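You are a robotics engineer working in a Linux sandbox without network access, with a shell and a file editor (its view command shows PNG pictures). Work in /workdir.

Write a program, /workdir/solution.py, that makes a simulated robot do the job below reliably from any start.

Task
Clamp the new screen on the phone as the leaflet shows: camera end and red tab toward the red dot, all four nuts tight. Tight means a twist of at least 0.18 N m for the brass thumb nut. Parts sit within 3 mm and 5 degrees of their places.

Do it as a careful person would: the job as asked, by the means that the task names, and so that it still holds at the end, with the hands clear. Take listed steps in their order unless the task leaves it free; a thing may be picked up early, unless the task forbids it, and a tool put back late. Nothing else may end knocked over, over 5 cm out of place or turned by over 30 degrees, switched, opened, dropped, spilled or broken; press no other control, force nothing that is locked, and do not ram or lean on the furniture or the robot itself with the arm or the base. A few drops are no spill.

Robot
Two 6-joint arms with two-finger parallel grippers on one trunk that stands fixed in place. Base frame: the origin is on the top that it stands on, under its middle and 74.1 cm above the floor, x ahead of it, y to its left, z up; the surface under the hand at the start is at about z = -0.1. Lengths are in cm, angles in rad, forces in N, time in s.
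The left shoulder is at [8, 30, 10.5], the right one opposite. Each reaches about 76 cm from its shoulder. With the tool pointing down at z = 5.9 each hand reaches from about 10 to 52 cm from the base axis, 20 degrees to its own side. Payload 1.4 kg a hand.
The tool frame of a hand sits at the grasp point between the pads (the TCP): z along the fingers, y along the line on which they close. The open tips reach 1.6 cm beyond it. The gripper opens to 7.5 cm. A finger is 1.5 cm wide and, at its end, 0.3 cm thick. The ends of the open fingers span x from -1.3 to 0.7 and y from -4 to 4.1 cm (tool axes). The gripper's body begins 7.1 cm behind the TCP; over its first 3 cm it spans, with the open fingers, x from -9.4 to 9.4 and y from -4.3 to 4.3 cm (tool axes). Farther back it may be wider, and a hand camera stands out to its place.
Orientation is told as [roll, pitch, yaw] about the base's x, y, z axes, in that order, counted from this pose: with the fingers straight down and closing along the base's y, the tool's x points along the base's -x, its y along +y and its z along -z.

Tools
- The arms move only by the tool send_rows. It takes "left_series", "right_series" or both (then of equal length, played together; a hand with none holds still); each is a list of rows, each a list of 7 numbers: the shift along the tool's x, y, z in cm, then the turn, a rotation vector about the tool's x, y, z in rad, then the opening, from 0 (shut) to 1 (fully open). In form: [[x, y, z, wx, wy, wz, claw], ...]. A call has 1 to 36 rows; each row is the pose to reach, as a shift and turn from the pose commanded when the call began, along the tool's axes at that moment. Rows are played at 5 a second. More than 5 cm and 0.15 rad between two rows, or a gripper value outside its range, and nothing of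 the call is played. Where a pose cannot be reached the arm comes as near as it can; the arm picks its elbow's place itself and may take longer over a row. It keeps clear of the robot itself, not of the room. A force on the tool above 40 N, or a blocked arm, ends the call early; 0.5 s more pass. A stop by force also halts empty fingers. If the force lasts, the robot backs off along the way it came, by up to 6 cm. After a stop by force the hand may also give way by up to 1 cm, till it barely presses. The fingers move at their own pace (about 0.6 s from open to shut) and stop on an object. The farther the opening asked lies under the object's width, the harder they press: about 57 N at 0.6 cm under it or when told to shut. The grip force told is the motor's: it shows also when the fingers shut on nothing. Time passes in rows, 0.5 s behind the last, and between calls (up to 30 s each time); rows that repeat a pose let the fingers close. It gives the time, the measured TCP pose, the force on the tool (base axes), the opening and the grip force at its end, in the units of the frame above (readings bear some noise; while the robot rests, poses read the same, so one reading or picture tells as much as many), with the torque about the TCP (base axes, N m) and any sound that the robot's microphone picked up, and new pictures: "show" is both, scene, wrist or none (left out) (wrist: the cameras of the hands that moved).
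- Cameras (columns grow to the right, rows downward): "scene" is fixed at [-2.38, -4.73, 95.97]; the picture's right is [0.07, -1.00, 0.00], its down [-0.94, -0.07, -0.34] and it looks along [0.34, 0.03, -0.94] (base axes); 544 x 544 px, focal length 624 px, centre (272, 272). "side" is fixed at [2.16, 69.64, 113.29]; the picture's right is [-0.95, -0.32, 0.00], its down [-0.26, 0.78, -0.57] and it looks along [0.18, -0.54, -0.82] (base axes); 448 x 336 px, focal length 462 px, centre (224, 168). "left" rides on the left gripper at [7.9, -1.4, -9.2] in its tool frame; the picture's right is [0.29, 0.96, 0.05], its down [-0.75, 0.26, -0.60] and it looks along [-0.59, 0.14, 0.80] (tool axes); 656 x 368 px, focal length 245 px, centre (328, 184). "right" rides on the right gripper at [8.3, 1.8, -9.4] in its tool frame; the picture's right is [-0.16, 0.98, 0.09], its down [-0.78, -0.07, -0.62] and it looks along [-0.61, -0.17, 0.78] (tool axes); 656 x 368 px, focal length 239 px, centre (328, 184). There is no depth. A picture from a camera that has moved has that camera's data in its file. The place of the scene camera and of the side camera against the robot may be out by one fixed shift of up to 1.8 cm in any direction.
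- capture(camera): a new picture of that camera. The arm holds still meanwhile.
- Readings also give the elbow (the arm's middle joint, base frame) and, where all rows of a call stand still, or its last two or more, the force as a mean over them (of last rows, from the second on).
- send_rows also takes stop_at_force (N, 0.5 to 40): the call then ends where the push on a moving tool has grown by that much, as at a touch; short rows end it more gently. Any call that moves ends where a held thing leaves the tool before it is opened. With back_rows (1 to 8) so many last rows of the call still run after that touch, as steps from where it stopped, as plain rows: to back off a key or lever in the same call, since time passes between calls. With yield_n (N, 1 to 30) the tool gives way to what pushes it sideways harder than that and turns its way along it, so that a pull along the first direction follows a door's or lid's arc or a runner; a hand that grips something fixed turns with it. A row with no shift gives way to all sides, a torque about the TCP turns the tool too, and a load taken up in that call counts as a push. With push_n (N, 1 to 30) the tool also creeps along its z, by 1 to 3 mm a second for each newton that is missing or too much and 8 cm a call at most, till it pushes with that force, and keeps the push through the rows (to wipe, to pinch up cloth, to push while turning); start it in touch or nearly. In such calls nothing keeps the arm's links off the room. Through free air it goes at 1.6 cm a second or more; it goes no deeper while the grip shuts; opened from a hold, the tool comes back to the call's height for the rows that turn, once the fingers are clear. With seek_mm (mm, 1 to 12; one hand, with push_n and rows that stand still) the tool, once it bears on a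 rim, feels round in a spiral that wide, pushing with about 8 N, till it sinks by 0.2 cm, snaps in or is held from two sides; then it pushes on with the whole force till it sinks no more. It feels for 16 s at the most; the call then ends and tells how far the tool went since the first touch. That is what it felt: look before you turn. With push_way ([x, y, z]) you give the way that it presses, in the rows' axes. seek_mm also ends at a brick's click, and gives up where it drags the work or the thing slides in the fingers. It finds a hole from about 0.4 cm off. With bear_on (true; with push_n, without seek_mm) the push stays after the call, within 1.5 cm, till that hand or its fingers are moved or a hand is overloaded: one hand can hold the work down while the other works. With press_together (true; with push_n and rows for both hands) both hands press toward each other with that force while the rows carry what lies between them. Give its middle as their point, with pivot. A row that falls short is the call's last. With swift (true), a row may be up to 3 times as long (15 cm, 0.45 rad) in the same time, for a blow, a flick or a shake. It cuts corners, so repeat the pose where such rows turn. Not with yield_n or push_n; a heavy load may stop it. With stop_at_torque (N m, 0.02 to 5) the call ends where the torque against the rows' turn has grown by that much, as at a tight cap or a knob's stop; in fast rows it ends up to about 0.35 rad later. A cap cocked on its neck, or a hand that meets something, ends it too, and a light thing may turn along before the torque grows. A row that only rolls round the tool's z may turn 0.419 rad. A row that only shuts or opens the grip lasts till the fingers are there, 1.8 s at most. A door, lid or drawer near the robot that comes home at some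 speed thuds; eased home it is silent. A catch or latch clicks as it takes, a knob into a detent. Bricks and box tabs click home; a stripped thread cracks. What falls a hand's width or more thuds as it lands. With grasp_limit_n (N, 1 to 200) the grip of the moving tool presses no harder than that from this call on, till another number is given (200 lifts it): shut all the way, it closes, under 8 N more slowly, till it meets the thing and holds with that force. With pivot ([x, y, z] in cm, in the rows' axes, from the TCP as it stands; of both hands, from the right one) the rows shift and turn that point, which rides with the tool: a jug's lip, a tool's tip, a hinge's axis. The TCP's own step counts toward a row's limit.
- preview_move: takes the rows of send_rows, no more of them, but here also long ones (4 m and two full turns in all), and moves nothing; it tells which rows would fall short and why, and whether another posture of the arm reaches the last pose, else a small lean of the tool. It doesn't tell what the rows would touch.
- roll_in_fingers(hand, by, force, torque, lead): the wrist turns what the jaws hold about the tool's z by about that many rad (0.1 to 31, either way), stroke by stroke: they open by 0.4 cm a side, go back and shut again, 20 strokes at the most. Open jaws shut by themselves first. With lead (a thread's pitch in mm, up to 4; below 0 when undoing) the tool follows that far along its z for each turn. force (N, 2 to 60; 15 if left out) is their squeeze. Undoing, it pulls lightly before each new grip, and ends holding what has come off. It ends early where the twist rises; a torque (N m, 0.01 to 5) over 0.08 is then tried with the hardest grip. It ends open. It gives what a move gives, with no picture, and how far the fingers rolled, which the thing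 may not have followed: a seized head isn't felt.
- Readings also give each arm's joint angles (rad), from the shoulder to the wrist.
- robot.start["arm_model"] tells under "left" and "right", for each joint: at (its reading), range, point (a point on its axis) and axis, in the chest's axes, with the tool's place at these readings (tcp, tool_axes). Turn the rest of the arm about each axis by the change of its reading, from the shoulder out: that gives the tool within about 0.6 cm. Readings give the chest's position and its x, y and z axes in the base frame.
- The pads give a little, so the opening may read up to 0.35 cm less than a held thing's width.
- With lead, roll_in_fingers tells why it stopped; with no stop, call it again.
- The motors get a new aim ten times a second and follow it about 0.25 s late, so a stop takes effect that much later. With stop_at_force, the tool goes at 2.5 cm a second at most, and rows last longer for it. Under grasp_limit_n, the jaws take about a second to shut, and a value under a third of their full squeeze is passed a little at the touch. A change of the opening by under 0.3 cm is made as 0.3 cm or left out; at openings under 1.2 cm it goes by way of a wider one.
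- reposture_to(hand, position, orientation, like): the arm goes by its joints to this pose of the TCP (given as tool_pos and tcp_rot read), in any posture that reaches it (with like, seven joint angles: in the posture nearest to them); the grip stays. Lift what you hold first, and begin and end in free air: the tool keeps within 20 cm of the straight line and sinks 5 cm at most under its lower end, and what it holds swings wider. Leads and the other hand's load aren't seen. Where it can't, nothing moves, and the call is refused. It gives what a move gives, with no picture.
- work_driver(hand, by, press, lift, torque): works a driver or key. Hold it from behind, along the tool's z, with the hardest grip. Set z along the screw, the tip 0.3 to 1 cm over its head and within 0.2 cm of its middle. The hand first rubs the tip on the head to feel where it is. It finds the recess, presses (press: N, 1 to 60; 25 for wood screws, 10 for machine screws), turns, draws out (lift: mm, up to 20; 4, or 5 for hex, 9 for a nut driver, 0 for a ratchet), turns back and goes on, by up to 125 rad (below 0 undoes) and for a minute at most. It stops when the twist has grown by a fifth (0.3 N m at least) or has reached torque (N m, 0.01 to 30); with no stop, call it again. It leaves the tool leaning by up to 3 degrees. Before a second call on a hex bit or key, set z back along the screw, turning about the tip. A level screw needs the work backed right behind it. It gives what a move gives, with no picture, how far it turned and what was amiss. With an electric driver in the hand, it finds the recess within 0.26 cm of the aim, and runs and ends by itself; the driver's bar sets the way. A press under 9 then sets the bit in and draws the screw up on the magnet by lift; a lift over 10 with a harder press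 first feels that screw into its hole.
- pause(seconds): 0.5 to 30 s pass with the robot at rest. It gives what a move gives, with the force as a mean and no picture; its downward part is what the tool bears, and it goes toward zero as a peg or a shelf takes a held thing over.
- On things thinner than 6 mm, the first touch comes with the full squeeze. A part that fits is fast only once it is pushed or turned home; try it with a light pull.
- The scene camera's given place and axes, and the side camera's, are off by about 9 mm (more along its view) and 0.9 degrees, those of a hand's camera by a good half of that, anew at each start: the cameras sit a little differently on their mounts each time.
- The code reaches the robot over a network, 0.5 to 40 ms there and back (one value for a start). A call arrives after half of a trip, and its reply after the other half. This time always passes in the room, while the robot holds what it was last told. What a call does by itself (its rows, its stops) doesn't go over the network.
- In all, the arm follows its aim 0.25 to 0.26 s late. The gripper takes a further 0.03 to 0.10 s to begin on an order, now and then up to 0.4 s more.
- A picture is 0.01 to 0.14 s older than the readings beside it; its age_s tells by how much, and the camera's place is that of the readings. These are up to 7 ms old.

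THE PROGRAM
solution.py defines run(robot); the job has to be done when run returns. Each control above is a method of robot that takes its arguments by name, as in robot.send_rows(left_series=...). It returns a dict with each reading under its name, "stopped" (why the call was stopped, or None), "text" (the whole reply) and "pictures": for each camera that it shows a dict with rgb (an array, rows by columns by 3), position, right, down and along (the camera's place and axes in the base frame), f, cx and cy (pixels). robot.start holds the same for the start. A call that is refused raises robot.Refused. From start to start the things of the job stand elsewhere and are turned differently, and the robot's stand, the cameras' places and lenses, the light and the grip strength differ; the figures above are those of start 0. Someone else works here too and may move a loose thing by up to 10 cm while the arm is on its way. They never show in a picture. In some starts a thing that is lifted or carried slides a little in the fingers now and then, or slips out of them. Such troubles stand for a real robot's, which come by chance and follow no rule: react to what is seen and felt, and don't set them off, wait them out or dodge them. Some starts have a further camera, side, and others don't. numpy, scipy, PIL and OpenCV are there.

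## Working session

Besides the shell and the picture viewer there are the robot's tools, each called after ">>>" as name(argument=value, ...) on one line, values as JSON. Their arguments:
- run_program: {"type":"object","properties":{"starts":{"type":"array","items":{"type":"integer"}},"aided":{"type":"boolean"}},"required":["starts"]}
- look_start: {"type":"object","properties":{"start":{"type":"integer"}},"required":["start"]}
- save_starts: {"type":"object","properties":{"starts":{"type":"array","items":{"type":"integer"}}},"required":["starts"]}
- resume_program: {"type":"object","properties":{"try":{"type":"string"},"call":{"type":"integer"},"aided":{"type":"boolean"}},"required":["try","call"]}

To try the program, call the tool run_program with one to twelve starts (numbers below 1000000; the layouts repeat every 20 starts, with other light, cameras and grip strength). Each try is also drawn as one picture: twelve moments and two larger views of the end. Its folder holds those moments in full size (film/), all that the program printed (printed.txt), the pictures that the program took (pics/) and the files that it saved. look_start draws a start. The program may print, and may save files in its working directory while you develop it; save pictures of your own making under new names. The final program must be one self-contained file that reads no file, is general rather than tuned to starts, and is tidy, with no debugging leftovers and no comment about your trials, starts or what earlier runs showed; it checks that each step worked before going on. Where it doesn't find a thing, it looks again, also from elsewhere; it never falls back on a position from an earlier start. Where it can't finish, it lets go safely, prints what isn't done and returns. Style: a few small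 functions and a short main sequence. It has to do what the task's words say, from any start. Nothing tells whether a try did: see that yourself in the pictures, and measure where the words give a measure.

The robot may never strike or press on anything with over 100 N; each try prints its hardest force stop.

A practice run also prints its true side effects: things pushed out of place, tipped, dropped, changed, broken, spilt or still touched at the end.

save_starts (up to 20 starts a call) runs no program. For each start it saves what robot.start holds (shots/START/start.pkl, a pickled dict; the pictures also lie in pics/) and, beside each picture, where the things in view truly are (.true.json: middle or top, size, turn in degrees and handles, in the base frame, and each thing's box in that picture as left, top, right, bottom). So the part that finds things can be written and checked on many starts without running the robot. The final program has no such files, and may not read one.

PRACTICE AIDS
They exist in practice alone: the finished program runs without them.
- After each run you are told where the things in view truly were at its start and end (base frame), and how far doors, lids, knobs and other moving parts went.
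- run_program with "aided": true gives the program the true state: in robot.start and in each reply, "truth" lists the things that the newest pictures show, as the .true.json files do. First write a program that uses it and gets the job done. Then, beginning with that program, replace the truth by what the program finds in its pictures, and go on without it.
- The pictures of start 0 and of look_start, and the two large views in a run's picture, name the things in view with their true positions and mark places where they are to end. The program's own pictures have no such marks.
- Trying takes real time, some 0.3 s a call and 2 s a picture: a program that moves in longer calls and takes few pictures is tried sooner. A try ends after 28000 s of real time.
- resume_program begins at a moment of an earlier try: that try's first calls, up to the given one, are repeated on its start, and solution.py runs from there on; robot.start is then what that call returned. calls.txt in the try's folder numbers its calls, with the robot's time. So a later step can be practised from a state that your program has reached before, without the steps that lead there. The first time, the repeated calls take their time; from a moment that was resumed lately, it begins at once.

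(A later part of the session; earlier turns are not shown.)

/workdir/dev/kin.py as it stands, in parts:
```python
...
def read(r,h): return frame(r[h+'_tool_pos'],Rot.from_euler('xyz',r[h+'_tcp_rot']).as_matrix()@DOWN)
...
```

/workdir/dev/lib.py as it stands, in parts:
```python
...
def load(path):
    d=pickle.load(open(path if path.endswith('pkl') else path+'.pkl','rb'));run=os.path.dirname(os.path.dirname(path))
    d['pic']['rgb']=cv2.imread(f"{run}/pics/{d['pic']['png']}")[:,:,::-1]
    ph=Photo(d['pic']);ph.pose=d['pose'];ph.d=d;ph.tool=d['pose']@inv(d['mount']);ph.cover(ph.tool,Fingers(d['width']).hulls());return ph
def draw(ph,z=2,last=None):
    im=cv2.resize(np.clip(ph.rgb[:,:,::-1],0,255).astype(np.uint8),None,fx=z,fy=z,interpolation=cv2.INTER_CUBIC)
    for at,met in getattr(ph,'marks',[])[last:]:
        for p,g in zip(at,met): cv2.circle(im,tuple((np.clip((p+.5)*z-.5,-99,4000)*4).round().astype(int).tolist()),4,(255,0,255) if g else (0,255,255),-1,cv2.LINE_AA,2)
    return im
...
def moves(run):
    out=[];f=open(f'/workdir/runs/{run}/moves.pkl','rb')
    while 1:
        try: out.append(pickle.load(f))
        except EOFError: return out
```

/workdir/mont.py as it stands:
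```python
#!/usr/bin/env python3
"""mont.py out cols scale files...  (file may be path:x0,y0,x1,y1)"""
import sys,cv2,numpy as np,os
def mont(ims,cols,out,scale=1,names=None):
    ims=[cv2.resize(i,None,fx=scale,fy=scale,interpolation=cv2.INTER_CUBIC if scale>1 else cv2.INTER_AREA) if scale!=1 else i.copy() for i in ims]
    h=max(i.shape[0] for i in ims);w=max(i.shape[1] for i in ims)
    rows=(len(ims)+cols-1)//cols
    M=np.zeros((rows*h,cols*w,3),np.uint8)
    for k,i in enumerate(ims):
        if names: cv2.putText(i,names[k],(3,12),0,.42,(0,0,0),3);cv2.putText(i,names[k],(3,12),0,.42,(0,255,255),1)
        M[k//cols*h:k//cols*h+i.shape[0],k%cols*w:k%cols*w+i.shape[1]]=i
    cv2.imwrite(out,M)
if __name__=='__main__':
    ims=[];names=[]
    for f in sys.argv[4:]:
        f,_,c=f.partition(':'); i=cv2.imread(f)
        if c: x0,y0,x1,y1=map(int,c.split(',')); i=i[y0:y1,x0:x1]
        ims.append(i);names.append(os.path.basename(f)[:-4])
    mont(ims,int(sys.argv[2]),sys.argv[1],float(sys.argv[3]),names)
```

>>> run_program(starts=[4,13], aided=true)

```text
start 4: the program ran to its end; ended at 122 s after 42 calls; force stops 0; side effects: sp base is still touched; sp nut is still touched; picture: runs/015_start4/film.png
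truly, at the start (base frame, cm): press base middle [18.8, 11.7, 1.9], turned 155.0 degrees; screenless phone middle [26.7, 25.3, 1.0], turned 172.0 degrees; red-tabbed screen middle [27.3, 34.0, 0.8], turned 164.0 degrees; orange press pad middle [36.6, 28.0, -0.3], turned -92.0 degrees; press plate middle [40.6, 6.9, 0.7], turned -93.0 degrees; white stop sleeve middle [32.8, -0.5, 0.4], turned -89.0 degrees; white stop sleeve middle [15.4, -8.2, 0.4], turned 61.0 degrees; white stop sleeve middle [28.5, -9.2, 0.4], turned -157.0 degrees; white stop sleeve middle [22.3, -10.5, 0.4], turned 89.0 degrees; brass thumb nut middle [30.2, -16.6, -0.2], turned -91.0 degrees; brass thumb nut middle [38.5, -5.9, -0.2], turned 18.0 degrees; brass thumb nut middle [27.2, -4.9, -0.2], turned 44.0 degrees; brass thumb nut middle [33.8, -11.7, -0.2], turned 31.0 degrees; green button middle [35.7, 45.5, -0.3], turned -91.0 degrees; torch block middle [36.4, 50.6, 0.0], turned 144.0 degrees; corner guard middle [24.1, 47.4, 0.2], turned -92.0 degrees
truly, at the end (base frame, cm): press base middle [18.8, 11.7, 1.9], turned 154.0 degrees; screenless phone middle [26.7, 25.3, 1.0], turned 172.0 degrees; red-tabbed screen middle [27.3, 34.0, 0.8], turned 164.0 degrees; orange press pad middle [36.6, 28.0, -0.3], turned -92.0 degrees; press plate middle [40.6, 6.9, 0.7], turned -93.0 degrees; white stop sleeve middle [32.8, -0.5, 0.4], turned -89.0 degrees; white stop sleeve middle [15.4, -8.2, 0.4], turned 61.0 degrees; white stop sleeve middle [28.5, -9.2, 0.4], turned -157.0 degrees; white stop sleeve middle [22.3, -10.5, 0.4], turned 89.0 degrees; brass thumb nut middle [21.1, 5.8, 5.1], turned -123.0 degrees; brass thumb nut middle [38.5, -5.9, -0.2], turned 18.0 degrees;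 brass thumb nut middle [27.2, -4.9, -0.2], turned 44.0 degrees; brass thumb nut middle [33.8, -11.7, -0.2], turned 31.0 degrees; green button middle [35.7, 45.5, -0.3], turned -91.0 degrees; torch block middle [36.4, 50.6, 0.0], turned 144.0 degrees; corner guard middle [24.1, 47.4, 0.2], turned -92.0 degrees

start 13: the program ran to its end; ended at 199 s after 56 calls; force stops 0; side effects: the hand isn't clear of sp nut; picture: runs/015_start13/film.png
truly, at the start (base frame, cm): press base middle [19.8, -4.0, 2.0], turned -174.0 degrees; screenless phone middle [19.0, 22.7, 1.1], turned -162.0 degrees; red-tabbed screen middle [20.9, 31.5, 0.9], turned -173.0 degrees; orange press pad middle [31.1, 26.5, -0.3], turned -91.0 degrees; press plate middle [37.2, 9.6, 0.8], turned -87.0 degrees; white stop sleeve middle [33.8, -22.6, 0.5], turned 49.0 degrees; white stop sleeve middle [40.2, -16.7, 0.5], turned 117.0 degrees; white stop sleeve middle [20.5, -26.1, 0.5], turned -65.0 degrees; white stop sleeve middle [40.0, -10.9, 0.5], turned -45.0 degrees; brass thumb nut middle [11.5, -19.3, -0.1], turned 36.0 degrees; brass thumb nut middle [24.1, -20.3, -0.1], turned -178.0 degrees; brass thumb nut middle [32.9, -12.3, -0.1], turned -55.0 degrees; brass thumb nut middle [16.6, -25.5, -0.1], turned 170.0 degrees; green button middle [32.4, 52.8, -0.3], turned -32.0 degrees; screen press leaflet middle [54.8, 5.4, 11.8], turned -86.0 degrees; lamp lens middle [39.7, 61.5, -0.2], turned -85.0 degrees
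truly, at the end (base frame, cm): press base middle [19.7, -4.0, 2.0], turned -174.0 degrees; screenless phone middle [19.0, 22.7, 1.1], turned -162.0 degrees; red-tabbed screen middle [20.9, 31.5, 0.9], turned -173.0 degrees; orange press pad middle [31.1, 26.5, -0.3], turned -91.0 degrees; press plate middle [37.2, 9.6, 0.8], turned -87.0 degrees; white stop sleeve middle [33.8, -22.6, 0.5], turned 49.0 degrees; white stop sleeve middle [40.2, -16.7, 0.5], turned 117.0 degrees; white stop sleeve middle [20.5, -26.1, 0.5], turned -65.0 degrees; white stop sleeve middle [40.0, -10.9, 0.5], turned -45.0 degrees; brass thumb nut middle [11.5, -19.3, -0.1], turned 36.0 degrees; brass thumb nut middle [24.1, -20.3, -0.1], turned -178.0 degrees; brass thumb nut middle [15.5, -8.8, 4.8], turned -54.0 degrees; brass thumb nut middle [16.6, -25.5, -0.1], turned 170.0 degrees; green button middle [32.4, 52.8, -0.3], turned -32.0 degrees; charge gauge middle [20.7, 46.9, 0.7], turned -87.0 degrees; screen press leaflet middle [54.8, 5.4, 11.8], turned -86.0 degrees
```

```bash
cd /workdir && for d in $(ls -d runs/015_*); do echo $d; grep -v '  mv' $d/trace.txt | sed -n '/ H /,$p' | cut -c1-330; done
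```

```text
runs/015_start13
[16 22s] H [0.17 0.05 1.59]
[18 27s] held 0.749 37 [ 0.04 -0.19  0.35 -0.35 -0.35  0.  ]
[18 27s] base 0.895 423
[18 27s] survey miss [-0.46 -0.13  1.23 -0.38  0.42  3.34]
[18 27s] off [ -2.13  -1.27  11.64   3.46  10.43 -21.65]
[20 28s] held 0.719 35 [ 0.08 -0.03  0.13 -0.52 -0.1  -0.  ]
[20 28s] base 0.909 398
[20 28s] survey miss [0.12 0.36 0.77 1.17 2.33 4.15]
[20 28s] off [  1.57   0.9    5.73  11.02 -26.93 -18.59]
[20 28s]     trim [ 0.   28.29  0.    0.    3.25  6.18]
[21 29s]     trim [-0.   27.88  0.    0.    4.11 13.53]
[22 30s]     trim [ 0.   27.65  0.    0.    4.16  2.06]
[23 31s]     trim [ 0.   26.66  0.    0.    2.99  0.04]
[24 32s]     trim [ 0.   26.31  0.    0.    2.46  0.71]
[26 34s] DIP [ -0.24  -1.61   2.5   -6.68 -13.7  -14.58] [([19.7, -4.0, 2.0], -174.0, 0)] [([15.5, -8.8, 5.1], 37.0, 0)] [0.8, -2.5, 5.1] [-0.01, 0.16, 0.04] -1.296 2.14
[28 35s] DIP [ -0.24  -1.6    2.62  -6.55 -14.4  -16.82] [([19.7, -4.0, 2.0], -174.0, 0)] [([15.5, -8.8, 5.1], 37.0, 0)] [-0.2, -1.0, 5.1] [0.03, 0.14, 0.03] -1.294 2.14
[30 36s] DIP [ -0.47  -2.02   2.49 -14.05  -7.42 -19.9 ] [([19.7, -4.0, 2.0], -174.0, 0)] [([15.5, -8.8, 5.1], 37.0, 0)] [-2.3, -3.6, 8.1] [0.15, 0.04, -0.01] -1.288 2.12
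[32 38s] TURN 1 [  -2.3    -1.86    2.2   -16.43   -6.79 -500.86] [([19.7, -4.0, 2.0], -174.0, 0)] [([15.5, -8.8, 5.1], 10.0, 0)] [-0.9, -2.8, 2.4] [-0.18, 0.17, 0.08] -0.849 2.12
[34 39s] TURN 2 [   -3.68    -0.53     1.95   -16.57    -2.4  -1002.03] [([19.7, -4.0, 2.0], -174.0, 0)] [([15.5, -8.8, 5.1], -19.0, 0)] [-2.7, -1.3, 1.4] [-0.14, 0.1, 0.04] -0.416 2.12
[36 41s] TURN 3 [   -4.05     1.13     1.57    -9.43    -0.46 -1501.24] [([19.7, -4.0, 2.0], -174.0, 0)] [([15.5, -8.8, 5.1], -48.0, 0)] [-1.1, 0.0, 2.8] [-0.1, 0.08, 0.05] 0.001 2.12
[38 43s] TURN 4 [   -3.9      2.86     1.2    -13.82     4.25 -2000.32] [([19.7, -4.0, 2.0], -174.0, 0)] [([15.5, -8.8, 5.1], -76.0, 0)] [0.0, 1.6, 2.2] [0.17, 0.07, 0.08] 0.422 2.12
[40 44s] TURN 5 [   -2.75     4.07     0.69   -10.01     6.74 -2496.05] [([19.7, -4.0, 2.0], -174.0, 0)] [([15.5, -8.8, 5.1], -104.0, 0)] [-1.4, 4.2, 0.1] [0.15, -0.14, 0.06] 0.851 2.12
[42 46s] TURN 6 [   -0.58     4.49     0.25    -6.85     3.33 -2991.97] [([19.7, -4.0, 2.0], -174.0, 0)] [([15.5, -8.8, 5.1], -133.0, 0)] [-0.3, 2.6, 0.2] [0.26, -0.02, 0.09] 1.309 2.12
[44 47s] OPEN [   -0.31     3.21     0.21    -8.57    -7.01 -3002.94] [([19.7, -4.0, 2.0], -174.0, 0)] [([15.5, -8.8, 5.1], -133.0, 0)] [1.0, 0.8, 0.0] [0.01, 0.02, -0.01] 1.32 3.42
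[46 54s] BACK [  1.11  -0.77   2.93   2.83 -10.15 -36.75] [([19.7, -4.0, 2.0], -174.0, 0)] [([15.5, -8.8, 5.1], -133.0, 0)] [1.3, 3.2, 1.4] [0.0, 0.03, -0.01] -1.281 3.42
[47 54s] 62.2 {'stopped': None, 't': 62.2, 'fingers rolled': 3.002, 'strokes': 2, 'pictures': {}}
[48 54s] ROLL [   -1.46     3.98     0.15   -29.82   -35.69 -2992.03] [([19.7, -4.0, 2.0], -174.0, 0)] [([15.5, -8.8, 5.1], 57.0, 0)] [1.7, 2.7, 0.5] [-0.05, -0.01, 0.04] 1.329 3.49
[49 54s] 113.3 {'stopped': None, 't': 113.3, 'fingers rolled': 6.004, 'strokes': 6, 'pictures': {}}
[50 54s] ROLL [    1.13     2.92    -2.92   -51.15   -16.18 -2711.98] [([19.7, -4.0, 2.0], -174.0, 0)] [([15.5, -8.8, 5.0], 34.0, 0)] [0.8, 1.0, 0.2] [-0.06, -0.03, 0.02] 1.06 3.56
[51 54s] 194.7 {'stopped': 'the grip shut on nothing', 't': 194.7, 'fingers rolled': 6.807, 'strokes': 5, 'pictures': {}}
[52 54s] ROLL [ -1.97   0.43   7.61 -23.7   -4.45 -59.74] [([19.7, -4.0, 2.0], -174.0, 0)] [([15.5, -8.8, 4.8], -54.0, 0)] [1.4, 0.5, 1.6] [-0.03, 0.01, -0.04] -1.233 0.0
[53 54s] 196.7 {'stopped': 'the jaws are shut, and hold nothing', 't': 196.7, 'fingers rolled': 0.0, 'strokes': 0, 'pictures': {}}
[54 54s] ROLL [ -2.08  -0.27   7.6  -23.67  -4.53 -66.87] [([19.7, -4.0, 2.0], -174.0, 0)] [([15.5, -8.8, 4.8], -54.0, 0)] [2.0, 1.8, 0.4] [-0.05, -0.01, 0.03] -1.229 0.0
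[55 54s] 198.7 {'stopped': 'the jaws are shut, and hold nothing', 't': 198.7, 'fingers rolled': 0.0, 'strokes': 0, 'pictures': {}}
[56 54s] ROLL [ -2.12   0.39   7.6  -23.66  -4.57 -63.98] [([19.7, -4.0, 2.0], -174.0, 0)] [([15.5, -8.8, 4.8], -54.0, 0)] [0.9, 1.6, 0.9] [-0.04, -0.01, 0.05] -1.229 0.0
runs/015_start4
[16 23s] H [0.16 0.05 1.78]
[18 29s] held 0.883 40 [ 0.99 -2.18 -0.65 -1.05 -0.83 -0.  ]
[18 29s] base 0.875 444
[18 29s] survey miss [-0.16  0.62  1.99  3.   -0.35 -1.24]
[18 29s] off [ -0.97  -3.92  15.18   1.87   4.79 -19.49]
[20 30s] held 0.86 39 [ 1.01 -2.21 -0.57 -0.73 -0.81  0.  ]
[20 30s] base 0.873 402
[20 30s] survey miss [ 0.37 -0.35  0.65  4.87 -1.9   1.62]
[20 30s] off [  2.21  -0.68   5.71  15.12 -12.34 -20.36]
[20 30s]     trim [  0.    14.38   0.     0.   -10.01  10.49]
[21 32s]     trim [-0.   14.83  0.    0.    0.37 21.96]
[22 32s]     trim [ 0.   11.84  0.    0.    2.14  7.76]
[23 33s]     trim [ 0.   12.12  0.    0.    4.31  3.65]
[24 34s]     trim [ 0.   11.46  0.    0.    3.67 -7.91]
[25 35s]     trim [  0.    11.4    0.     0.     3.81 -10.58]
[26 36s]     trim [ 0.   10.93  0.    0.    1.9   0.44]
[28 37s] DIP [ -0.08   0.94   4.08  20.35  -7.51 -21.4 ] [([18.8, 11.7, 1.9], 155.0, 0)] [([20.9, 6.1, 5.2], 42.0, 1)] [-0.4, -2.0, 4.0] [-0.01, 0.06, -0.03] -1.343 2.05
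[30 38s] DIP [ -0.13   1.     4.2   20.57  -7.67 -21.33] [([18.8, 11.7, 1.9], 155.0, 0)] [([20.9, 6.1, 5.2], 42.0, 1)] [0.5, 0.8, 3.6] [-0.06, 0.09, -0.07] -1.343 2.05
[32 39s] DIP [ -0.32   0.92   4.01  17.4   -7.54 -20.  ] [([18.8, 11.7, 1.9], 155.0, 0)] [([20.9, 6.1, 5.2], 42.0, 1)] [-0.4, -3.6, 4.5] [0.03, 0.05, -0.06] -1.343 2.05
[33 39s] 47.1 {'stopped': None, 't': 47.1, 'fingers rolled': 3.002, 'strokes': 2, 'pictures': {}}
[34 39s] ROLL [   -2.25     5.28    -1.89    -9.29    -2.87 -2993.12] [([18.8, 11.7, 1.9], 155.0, 0)] [([21.2, 5.9, 5.1], -127.0, 0)] [1.2, 1.3, 2.2] [-0.03, -0.02, 0.05] 1.402 3.31
[35 39s] 115.7 {'stopped': 'the grip shut on nothing', 't': 115.7, 'fingers rolled': 0.035, 'strokes': 2, 'pictures': {}}
[36 39s] ROLL [  10.74    9.78  -37.69   -8.97  -22.51 2643.38] [([18.8, 11.7, 1.9], 154.0, 0)] [([21.1, 5.8, 5.1], -127.0, 0)] [2.7, 4.4, 3.8] [0.1, -0.09, 0.04] 2.052 4.18
[37 39s] 117.7 {'stopped': 'the jaws are shut, and hold nothing', 't': 117.7, 'fingers rolled': 0.0, 'strokes': 0, 'pictures': {}}
[38 39s] ROLL [  11.39    8.26  -37.72   -9.04  -22.35 2640.77] [([18.8, 11.7, 1.9], 154.0, 0)] [([21.1, 5.8, 5.1], -127.0, 0)] [2.0, 4.0, 3.8] [0.06, -0.15, 0.07] 2.051 4.18
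[39 39s] 119.8 {'stopped': 'the jaws are shut, and hold nothing', 't': 119.8, 'fingers rolled': 0.0, 'strokes': 0, 'pictures': {}}
[40 39s] ROLL [  11.14    8.88  -37.97  -20.62  -29.2  2647.18] [([18.8, 11.7, 1.9], 154.0, 0)] [([21.1, 5.8, 5.1], -124.0, 0)] [2.1, 4.3, 3.4] [0.15, -0.17, 0.08] 2.047 4.14
[41 39s] 121.8 {'stopped': 'the jaws are shut, and hold nothing', 't': 121.8, 'fingers rolled': 0.0, 'strokes': 0, 'pictures': {}}
[42 39s] ROLL [  11.44    8.9   -38.01  -26.89  -34.84 2646.64] [([18.8, 11.7, 1.9], 154.0, 0)] [([21.1, 5.8, 5.1], -123.0, 0)] [2.9, 4.4, 3.2] [0.06, -0.05, 0.09] 2.047 4.1
```

```bash
cd /workdir && cat > dev/t19.py <<'E'
exec(open('/workdir/dev/lib.py').read())
for r in sorted(os.listdir('runs')):
    if not os.path.exists(f'runs/{r}/moves.pkl'): continue
    for side in ('left','right'):
        m=[x for x in moves(r) if x[1]==side]
        if len(m)<15: continue
        lag=np.array([x[2]-x[3] for x in m])*1e3
        print(r,side,len(m),'pos50',[int(np.median(l[l>3])) if (l>3).any() else 0 for l in lag.T],'neg50',[int(np.median(l[l<-3])) if (l<-3).any() else 0 for l in lag.T],'p85',np.percentile(abs(lag),85,axis=0).astype(int))
E
python3 dev/t19.py; grep '  mv' runs/015_start13/trace.txt | sed -n 4,30p | cut -c1-150
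```

```text
009_start0 right 91 pos50 [6, 22, 6, 7, 12, 9] neg50 [-7, -13, -17, -11, -12, -14] p85 [ 9 26 22 14 14 16]
009_start24 right 91 pos50 [7, 21, 7, 20, 11, 9] neg50 [-6, -16, -16, -13, -10, -13] p85 [ 8 25 20 29 13 15]
010_start24 right 91 pos50 [8, 19, 11, 13, 12, 14] neg50 [-5, -19, -15, -16, -9, -10] p85 [ 9 24 17 17 13 16]
010_start5 right 91 pos50 [5, 19, 10, 10, 12, 11] neg50 [-5, -16, -17, -12, -11, -10] p85 [ 6 23 18 13 14 13]
011_start16 left 64 pos50 [10, 15, 17, 12, 7, 14] neg50 [-8, -21, -16, -21, -14, -11] p85 [13 25 23 31 20 15]
011_start16 right 166 pos50 [8, 20, 10, 7, 8, 8] neg50 [-7, -25, -16, -8, -7, -7] p85 [11 35 21 13 10 10]
011_start4 left 58 pos50 [7, 12, 11, 11, 15, 11] neg50 [-8, -17, -17, -10, -8, -12] p85 [10 20 16 15 14 15]
012_start13 right 85 pos50 [11, 15, 11, 6, 13, 10] neg50 [-9, -16, -12, -11, -14, -8] p85 [13 21 16 14 16 13]
012_start34 right 85 pos50 [9, 16, 13, 8, 11, 11] neg50 [-6, -22, -15, -10, -7, -10] p85 [11 23 18 14 13 14]
013_start20 left 31 pos50 [10, 15, 9, 14, 11, 14] neg50 [-9, -26, -21, -14, -21, -12] p85 [11 27 18 19 25 20]
013_start4 left 51 pos50 [7, 13, 12, 12, 10, 11] neg50 [-6, -16, -20, -14, -14, -12] p85 [ 8 21 19 18 18 17]
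013_start4 right 101 pos50 [7, 14, 13, 12, 10, 8] neg50 [-6, -22, -21, -21, -12, -15] p85 [ 8 35 25 27 14 15]
014_start13 right 67 pos50 [5, 36, 9, 9, 15, 11] neg50 [-5, -16, -4, -10, -17, -7] p85 [ 8 29 17 17 20 19]
014_start14 right 65 pos50 [6, 42, 11, 7, 8, 12] neg50 [-7, -21, -24, -11, -11, -12] p85 [ 7 39 16 14 14 16]
015_start13 right 25 pos50 [10, 16, 10, 11, 18, 16] neg50 [-8, -19, -11, -11, -15, -8] p85 [14 26 17 22 26 22]
015_start4 right 19 pos50 [8, 22, 19, 21, 13, 15] neg50 [-5, -20, -18, -17, -10, -17] p85 [ 9 31 22 24 15 19]
[8 15s]   mv r [ 33.04 -12.33   5.25] lag [ -3   5  28 -26 -14  -4] F [-0.7, 0.6, 1.3] w 3.8 0.1 
[11 17s]   mv r [ 32.62 -12.4    2.73] lag [ -4  16  19 -18 -17  -6] F [0.0, 0.3, 1.5] w 3.8 0.1 
[13 19s]   mv r [ 32.56 -12.3    1.06] lag [ -6  18  20 -18 -17  11] F [-0.9, 0.2, 1.1] w 3.8 0.0 
[14 20s]   mv r [ 32.56 -12.33   0.93] lag [-4 11  8 -8 -9 10] F [-2.2, -0.6, 0.1] w 2.26 26.5 
[15 22s]   mv r [ 32.42 -12.44   3.42] lag [  0 -29 -15  13  -1  -1] F [-1.2, 0.8, -3.5] w 2.26 25.5 
[17 27s]   mv r [15.23 -8.89  7.5 ] lag [ 10  12   4 -10   7  -8] F [0.7, -0.2, 0.8] w 2.26 25.8 
[19 28s]   mv r [15.17 -8.65  6.93] lag [ 12 -20  11 -11  17  15] F [1.8, 2.7, 0.9] w 2.26 25.4 
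[21 29s]   mv r [15.16 -8.71  6.9 ] lag [ 12 -16   7  -5  20  15] F [2.0, 2.8, 1.0] w 2.26 25.6 
[22 30s]   mv r [15.14 -8.76  6.89] lag [ 12 -16   7  -6  24  17] F [0.4, 1.9, -0.3] w 2.26 26.3 
[23 31s]   mv r [15.15 -8.77  6.88] lag [ 14 -16   7  -5  28  17] F [1.1, 1.7, 0.5] w 2.26 25.8 
[24 32s]   mv r [15.16 -8.77  6.87] lag [ 14 -16   7  -5  26  17] F [0.6, 0.3, 0.0] w 2.26 26.8 
[25 34s]   mv r [15.29 -8.97  6.58] lag [ 9 28  6 -9  8 14] F [0.8, -2.5, 5.1] w 2.14 26.3 
[27 35s]   mv r [15.29 -8.98  6.6 ] lag [ 9 36  7 -9  8 12] F [-0.2, -1.0, 5.1] w 2.14 26.5 
[29 36s]   mv r [15.31 -9.    6.58] lag [  6  35  12 -15   3   6] F [-2.3, -3.6, 8.1] w 2.12 26.6 
[31 38s]   mv r [15.28 -9.1   6.55] lag [-11  21  -9 -21   0  23] F [-0.9, -2.8, 2.4] w 2.12 26.5 
[33 39s]   mv r [15.2  -9.15  6.53] lag [-13  17  -7 -26   5  20] F [-2.7, -1.3, 1.4] w 2.12 26.1 
[35 41s]   mv r [15.13 -9.15  6.49] lag [-13   6  -1 -23  18  21] F [-1.1, 0.0, 2.8] w 2.12 26.0 
[37 43s]   mv r [15.05 -9.12  6.45] lag [-16 -19  12 -25  27  19] F [0.0, 1.6, 2.2] w 2.12 26.1 
[39 44s]   mv r [15.01 -9.06  6.4 ] lag [-17 -21  11 -19  32  22] F [-1.4, 4.2, 0.1] w 2.12 26.4 
[41 46s]   mv r [15.04 -8.94  6.36] lag [-20 -25  13   0  30  23] F [-0.3, 2.6, 0.2] w 2.12 26.0 
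[43 47s]   mv r [15.15 -8.97  6.36] lag [ -6 -14  10  -1   3  -2] F [1.0, 0.8, 0.0] w 3.42 0.0 
[45 54s]   mv r [15.29 -8.82  6.63] lag [ 16 -18  17  10  18 -16] F [1.3, 3.2, 1.4] w 3.42 0.1 
```

```bash
cd /workdir && grep '  mv' runs/015_start4/trace.txt | sed -n 7,30p | cut -c1-150; grep '  mv' runs/014_start13/trace.txt | awk '{printf "%s ", $(NF-1)}'; echo;  grep '  mv' runs/014_start14/trace.txt | awk '{printf "%s ", $(NF-1)}'; ./mont.py v/a.png 3 1.2 runs/015_start13/dbg/0020_r.jpg:470,150,850,450 runs/015_start4/dbg/0020_r.jpg:470,150,850,450; python3 - <<'E'
exec(open('/workdir/dev/lib.py').read())
ims=[]
for r,n in (('13',20),('13',26),('13',44),('4',20),('4',28),('4',34)):
    ph=load(f'runs/015_start{r}/dbg/{n:04d}_r');ph.rgb=255*(ph.rgb/255)**.6;ims.append(draw(ph,4)[400:850,1080:1560])
mont(ims,3,'v/a.png')
E
```

```text
[14 22s]   mv r [ 28.43 -16.11   0.86] lag [  5  15   7  -5 -11   7] F [-0.3, -1.4, 0.3] w 2.13 26.4 
[15 23s]   mv r [ 28.36 -16.19   3.4 ] lag [  1 -26 -18  21   0   1] F [-0.1, 0.2, -2.2] w 2.13 26.3 
[17 29s]   mv r [19.29  6.43  7.83] lag [  4  16  22 -28   6 -16] F [-0.6, 0.2, 2.3] w 2.05 31.5 
[19 30s]   mv r [19.22  6.51  6.93] lag [ 11 -20  24 -25  12  14] F [1.6, 3.6, 0.8] w 2.05 31.7 
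[21 32s]   mv r [19.05  6.57  6.97] lag [  9 -19  24 -22 -11  17] F [1.3, 5.8, 1.1] w 2.05 31.0 
[22 32s]   mv r [18.99  6.51  6.86] lag [ 10 -20  20 -18 -10  18] F [1.9, 4.5, 1.8] w 2.05 31.5 
[23 33s]   mv r [18.95  6.5   6.86] lag [ 10 -20  20 -18  -7  20] F [1.5, 3.9, 1.0] w 2.05 31.4 
[24 34s]   mv r [18.93  6.45  6.83] lag [  9 -21  20 -20  13  18] F [1.8, 3.7, 1.0] w 2.05 31.7 
[25 35s]   mv r [18.93  6.44  6.83] lag [ 10 -21  20 -20  16 -17] F [1.2, 2.4, 0.5] w 2.05 31.8 
[26 36s]   mv r [18.97  6.47  6.82] lag [  9 -20  19 -17  15 -19] F [1.3, 4.7, 1.7] w 2.05 31.9 
[27 37s]   mv r [18.93  6.48  6.84] lag [  8  31  16 -15  16 -18] F [-0.4, -2.0, 4.0] w 2.05 31.9 
[29 38s]   mv r [18.93  6.48  6.85] lag [  8  35  16 -15  16 -18] F [0.5, 0.8, 3.6] w 2.05 31.5 
[31 39s]   mv r [18.91  6.46  6.83] lag [  6  38  17 -17  14 -18] F [-0.4, -3.6, 4.5] w 2.05 31.1 
7.5 7.5 7.5 3.8 3.8 3.8 2.26 2.26 2.26 2.26 2.26 2.26 2.26 2.26 2.26 2.26 2.26 2.26 2.26 2.26 2.26 2.26 2.26 2.26 2.26 2.26 2.26 2.2 2.2 2.2 2.2 2.2 2.2 2.2 2.2 2.2 2.2 2.14 2.14 2.14 2.14 2.14 2.14 2.14 2.14 2.14 2.14 2.14 2.14 2.14 2.14 2.14 2.14 2.14 2.14 2.14 2.14 2.14 2.14 2.14 2.14 2.14 2.14 2.14 2.14 2.18 measured 
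7.5 7.5 7.5 3.91 3.91 3.91 2.29 2.29 2.29 2.29 2.29 2.29 2.29 2.29 2.29 2.29 2.33 2.33 2.33 2.33 2.33 2.33 2.33 2.33 2.33 2.33 2.29 2.29 2.29 2.29 2.29 2.29 2.29 2.29 2.29 2.29 2.29 2.29 2.29 2.29 2.33 2.33 2.33 2.33 2.33 2.33 2.17 2.17 2.17 2.17 2.17 2.17 2.14 2.14 2.14 2.14 2.14 2.14 2.14 2.14 2.14 2.14 2.14 2.14 3.44 
```

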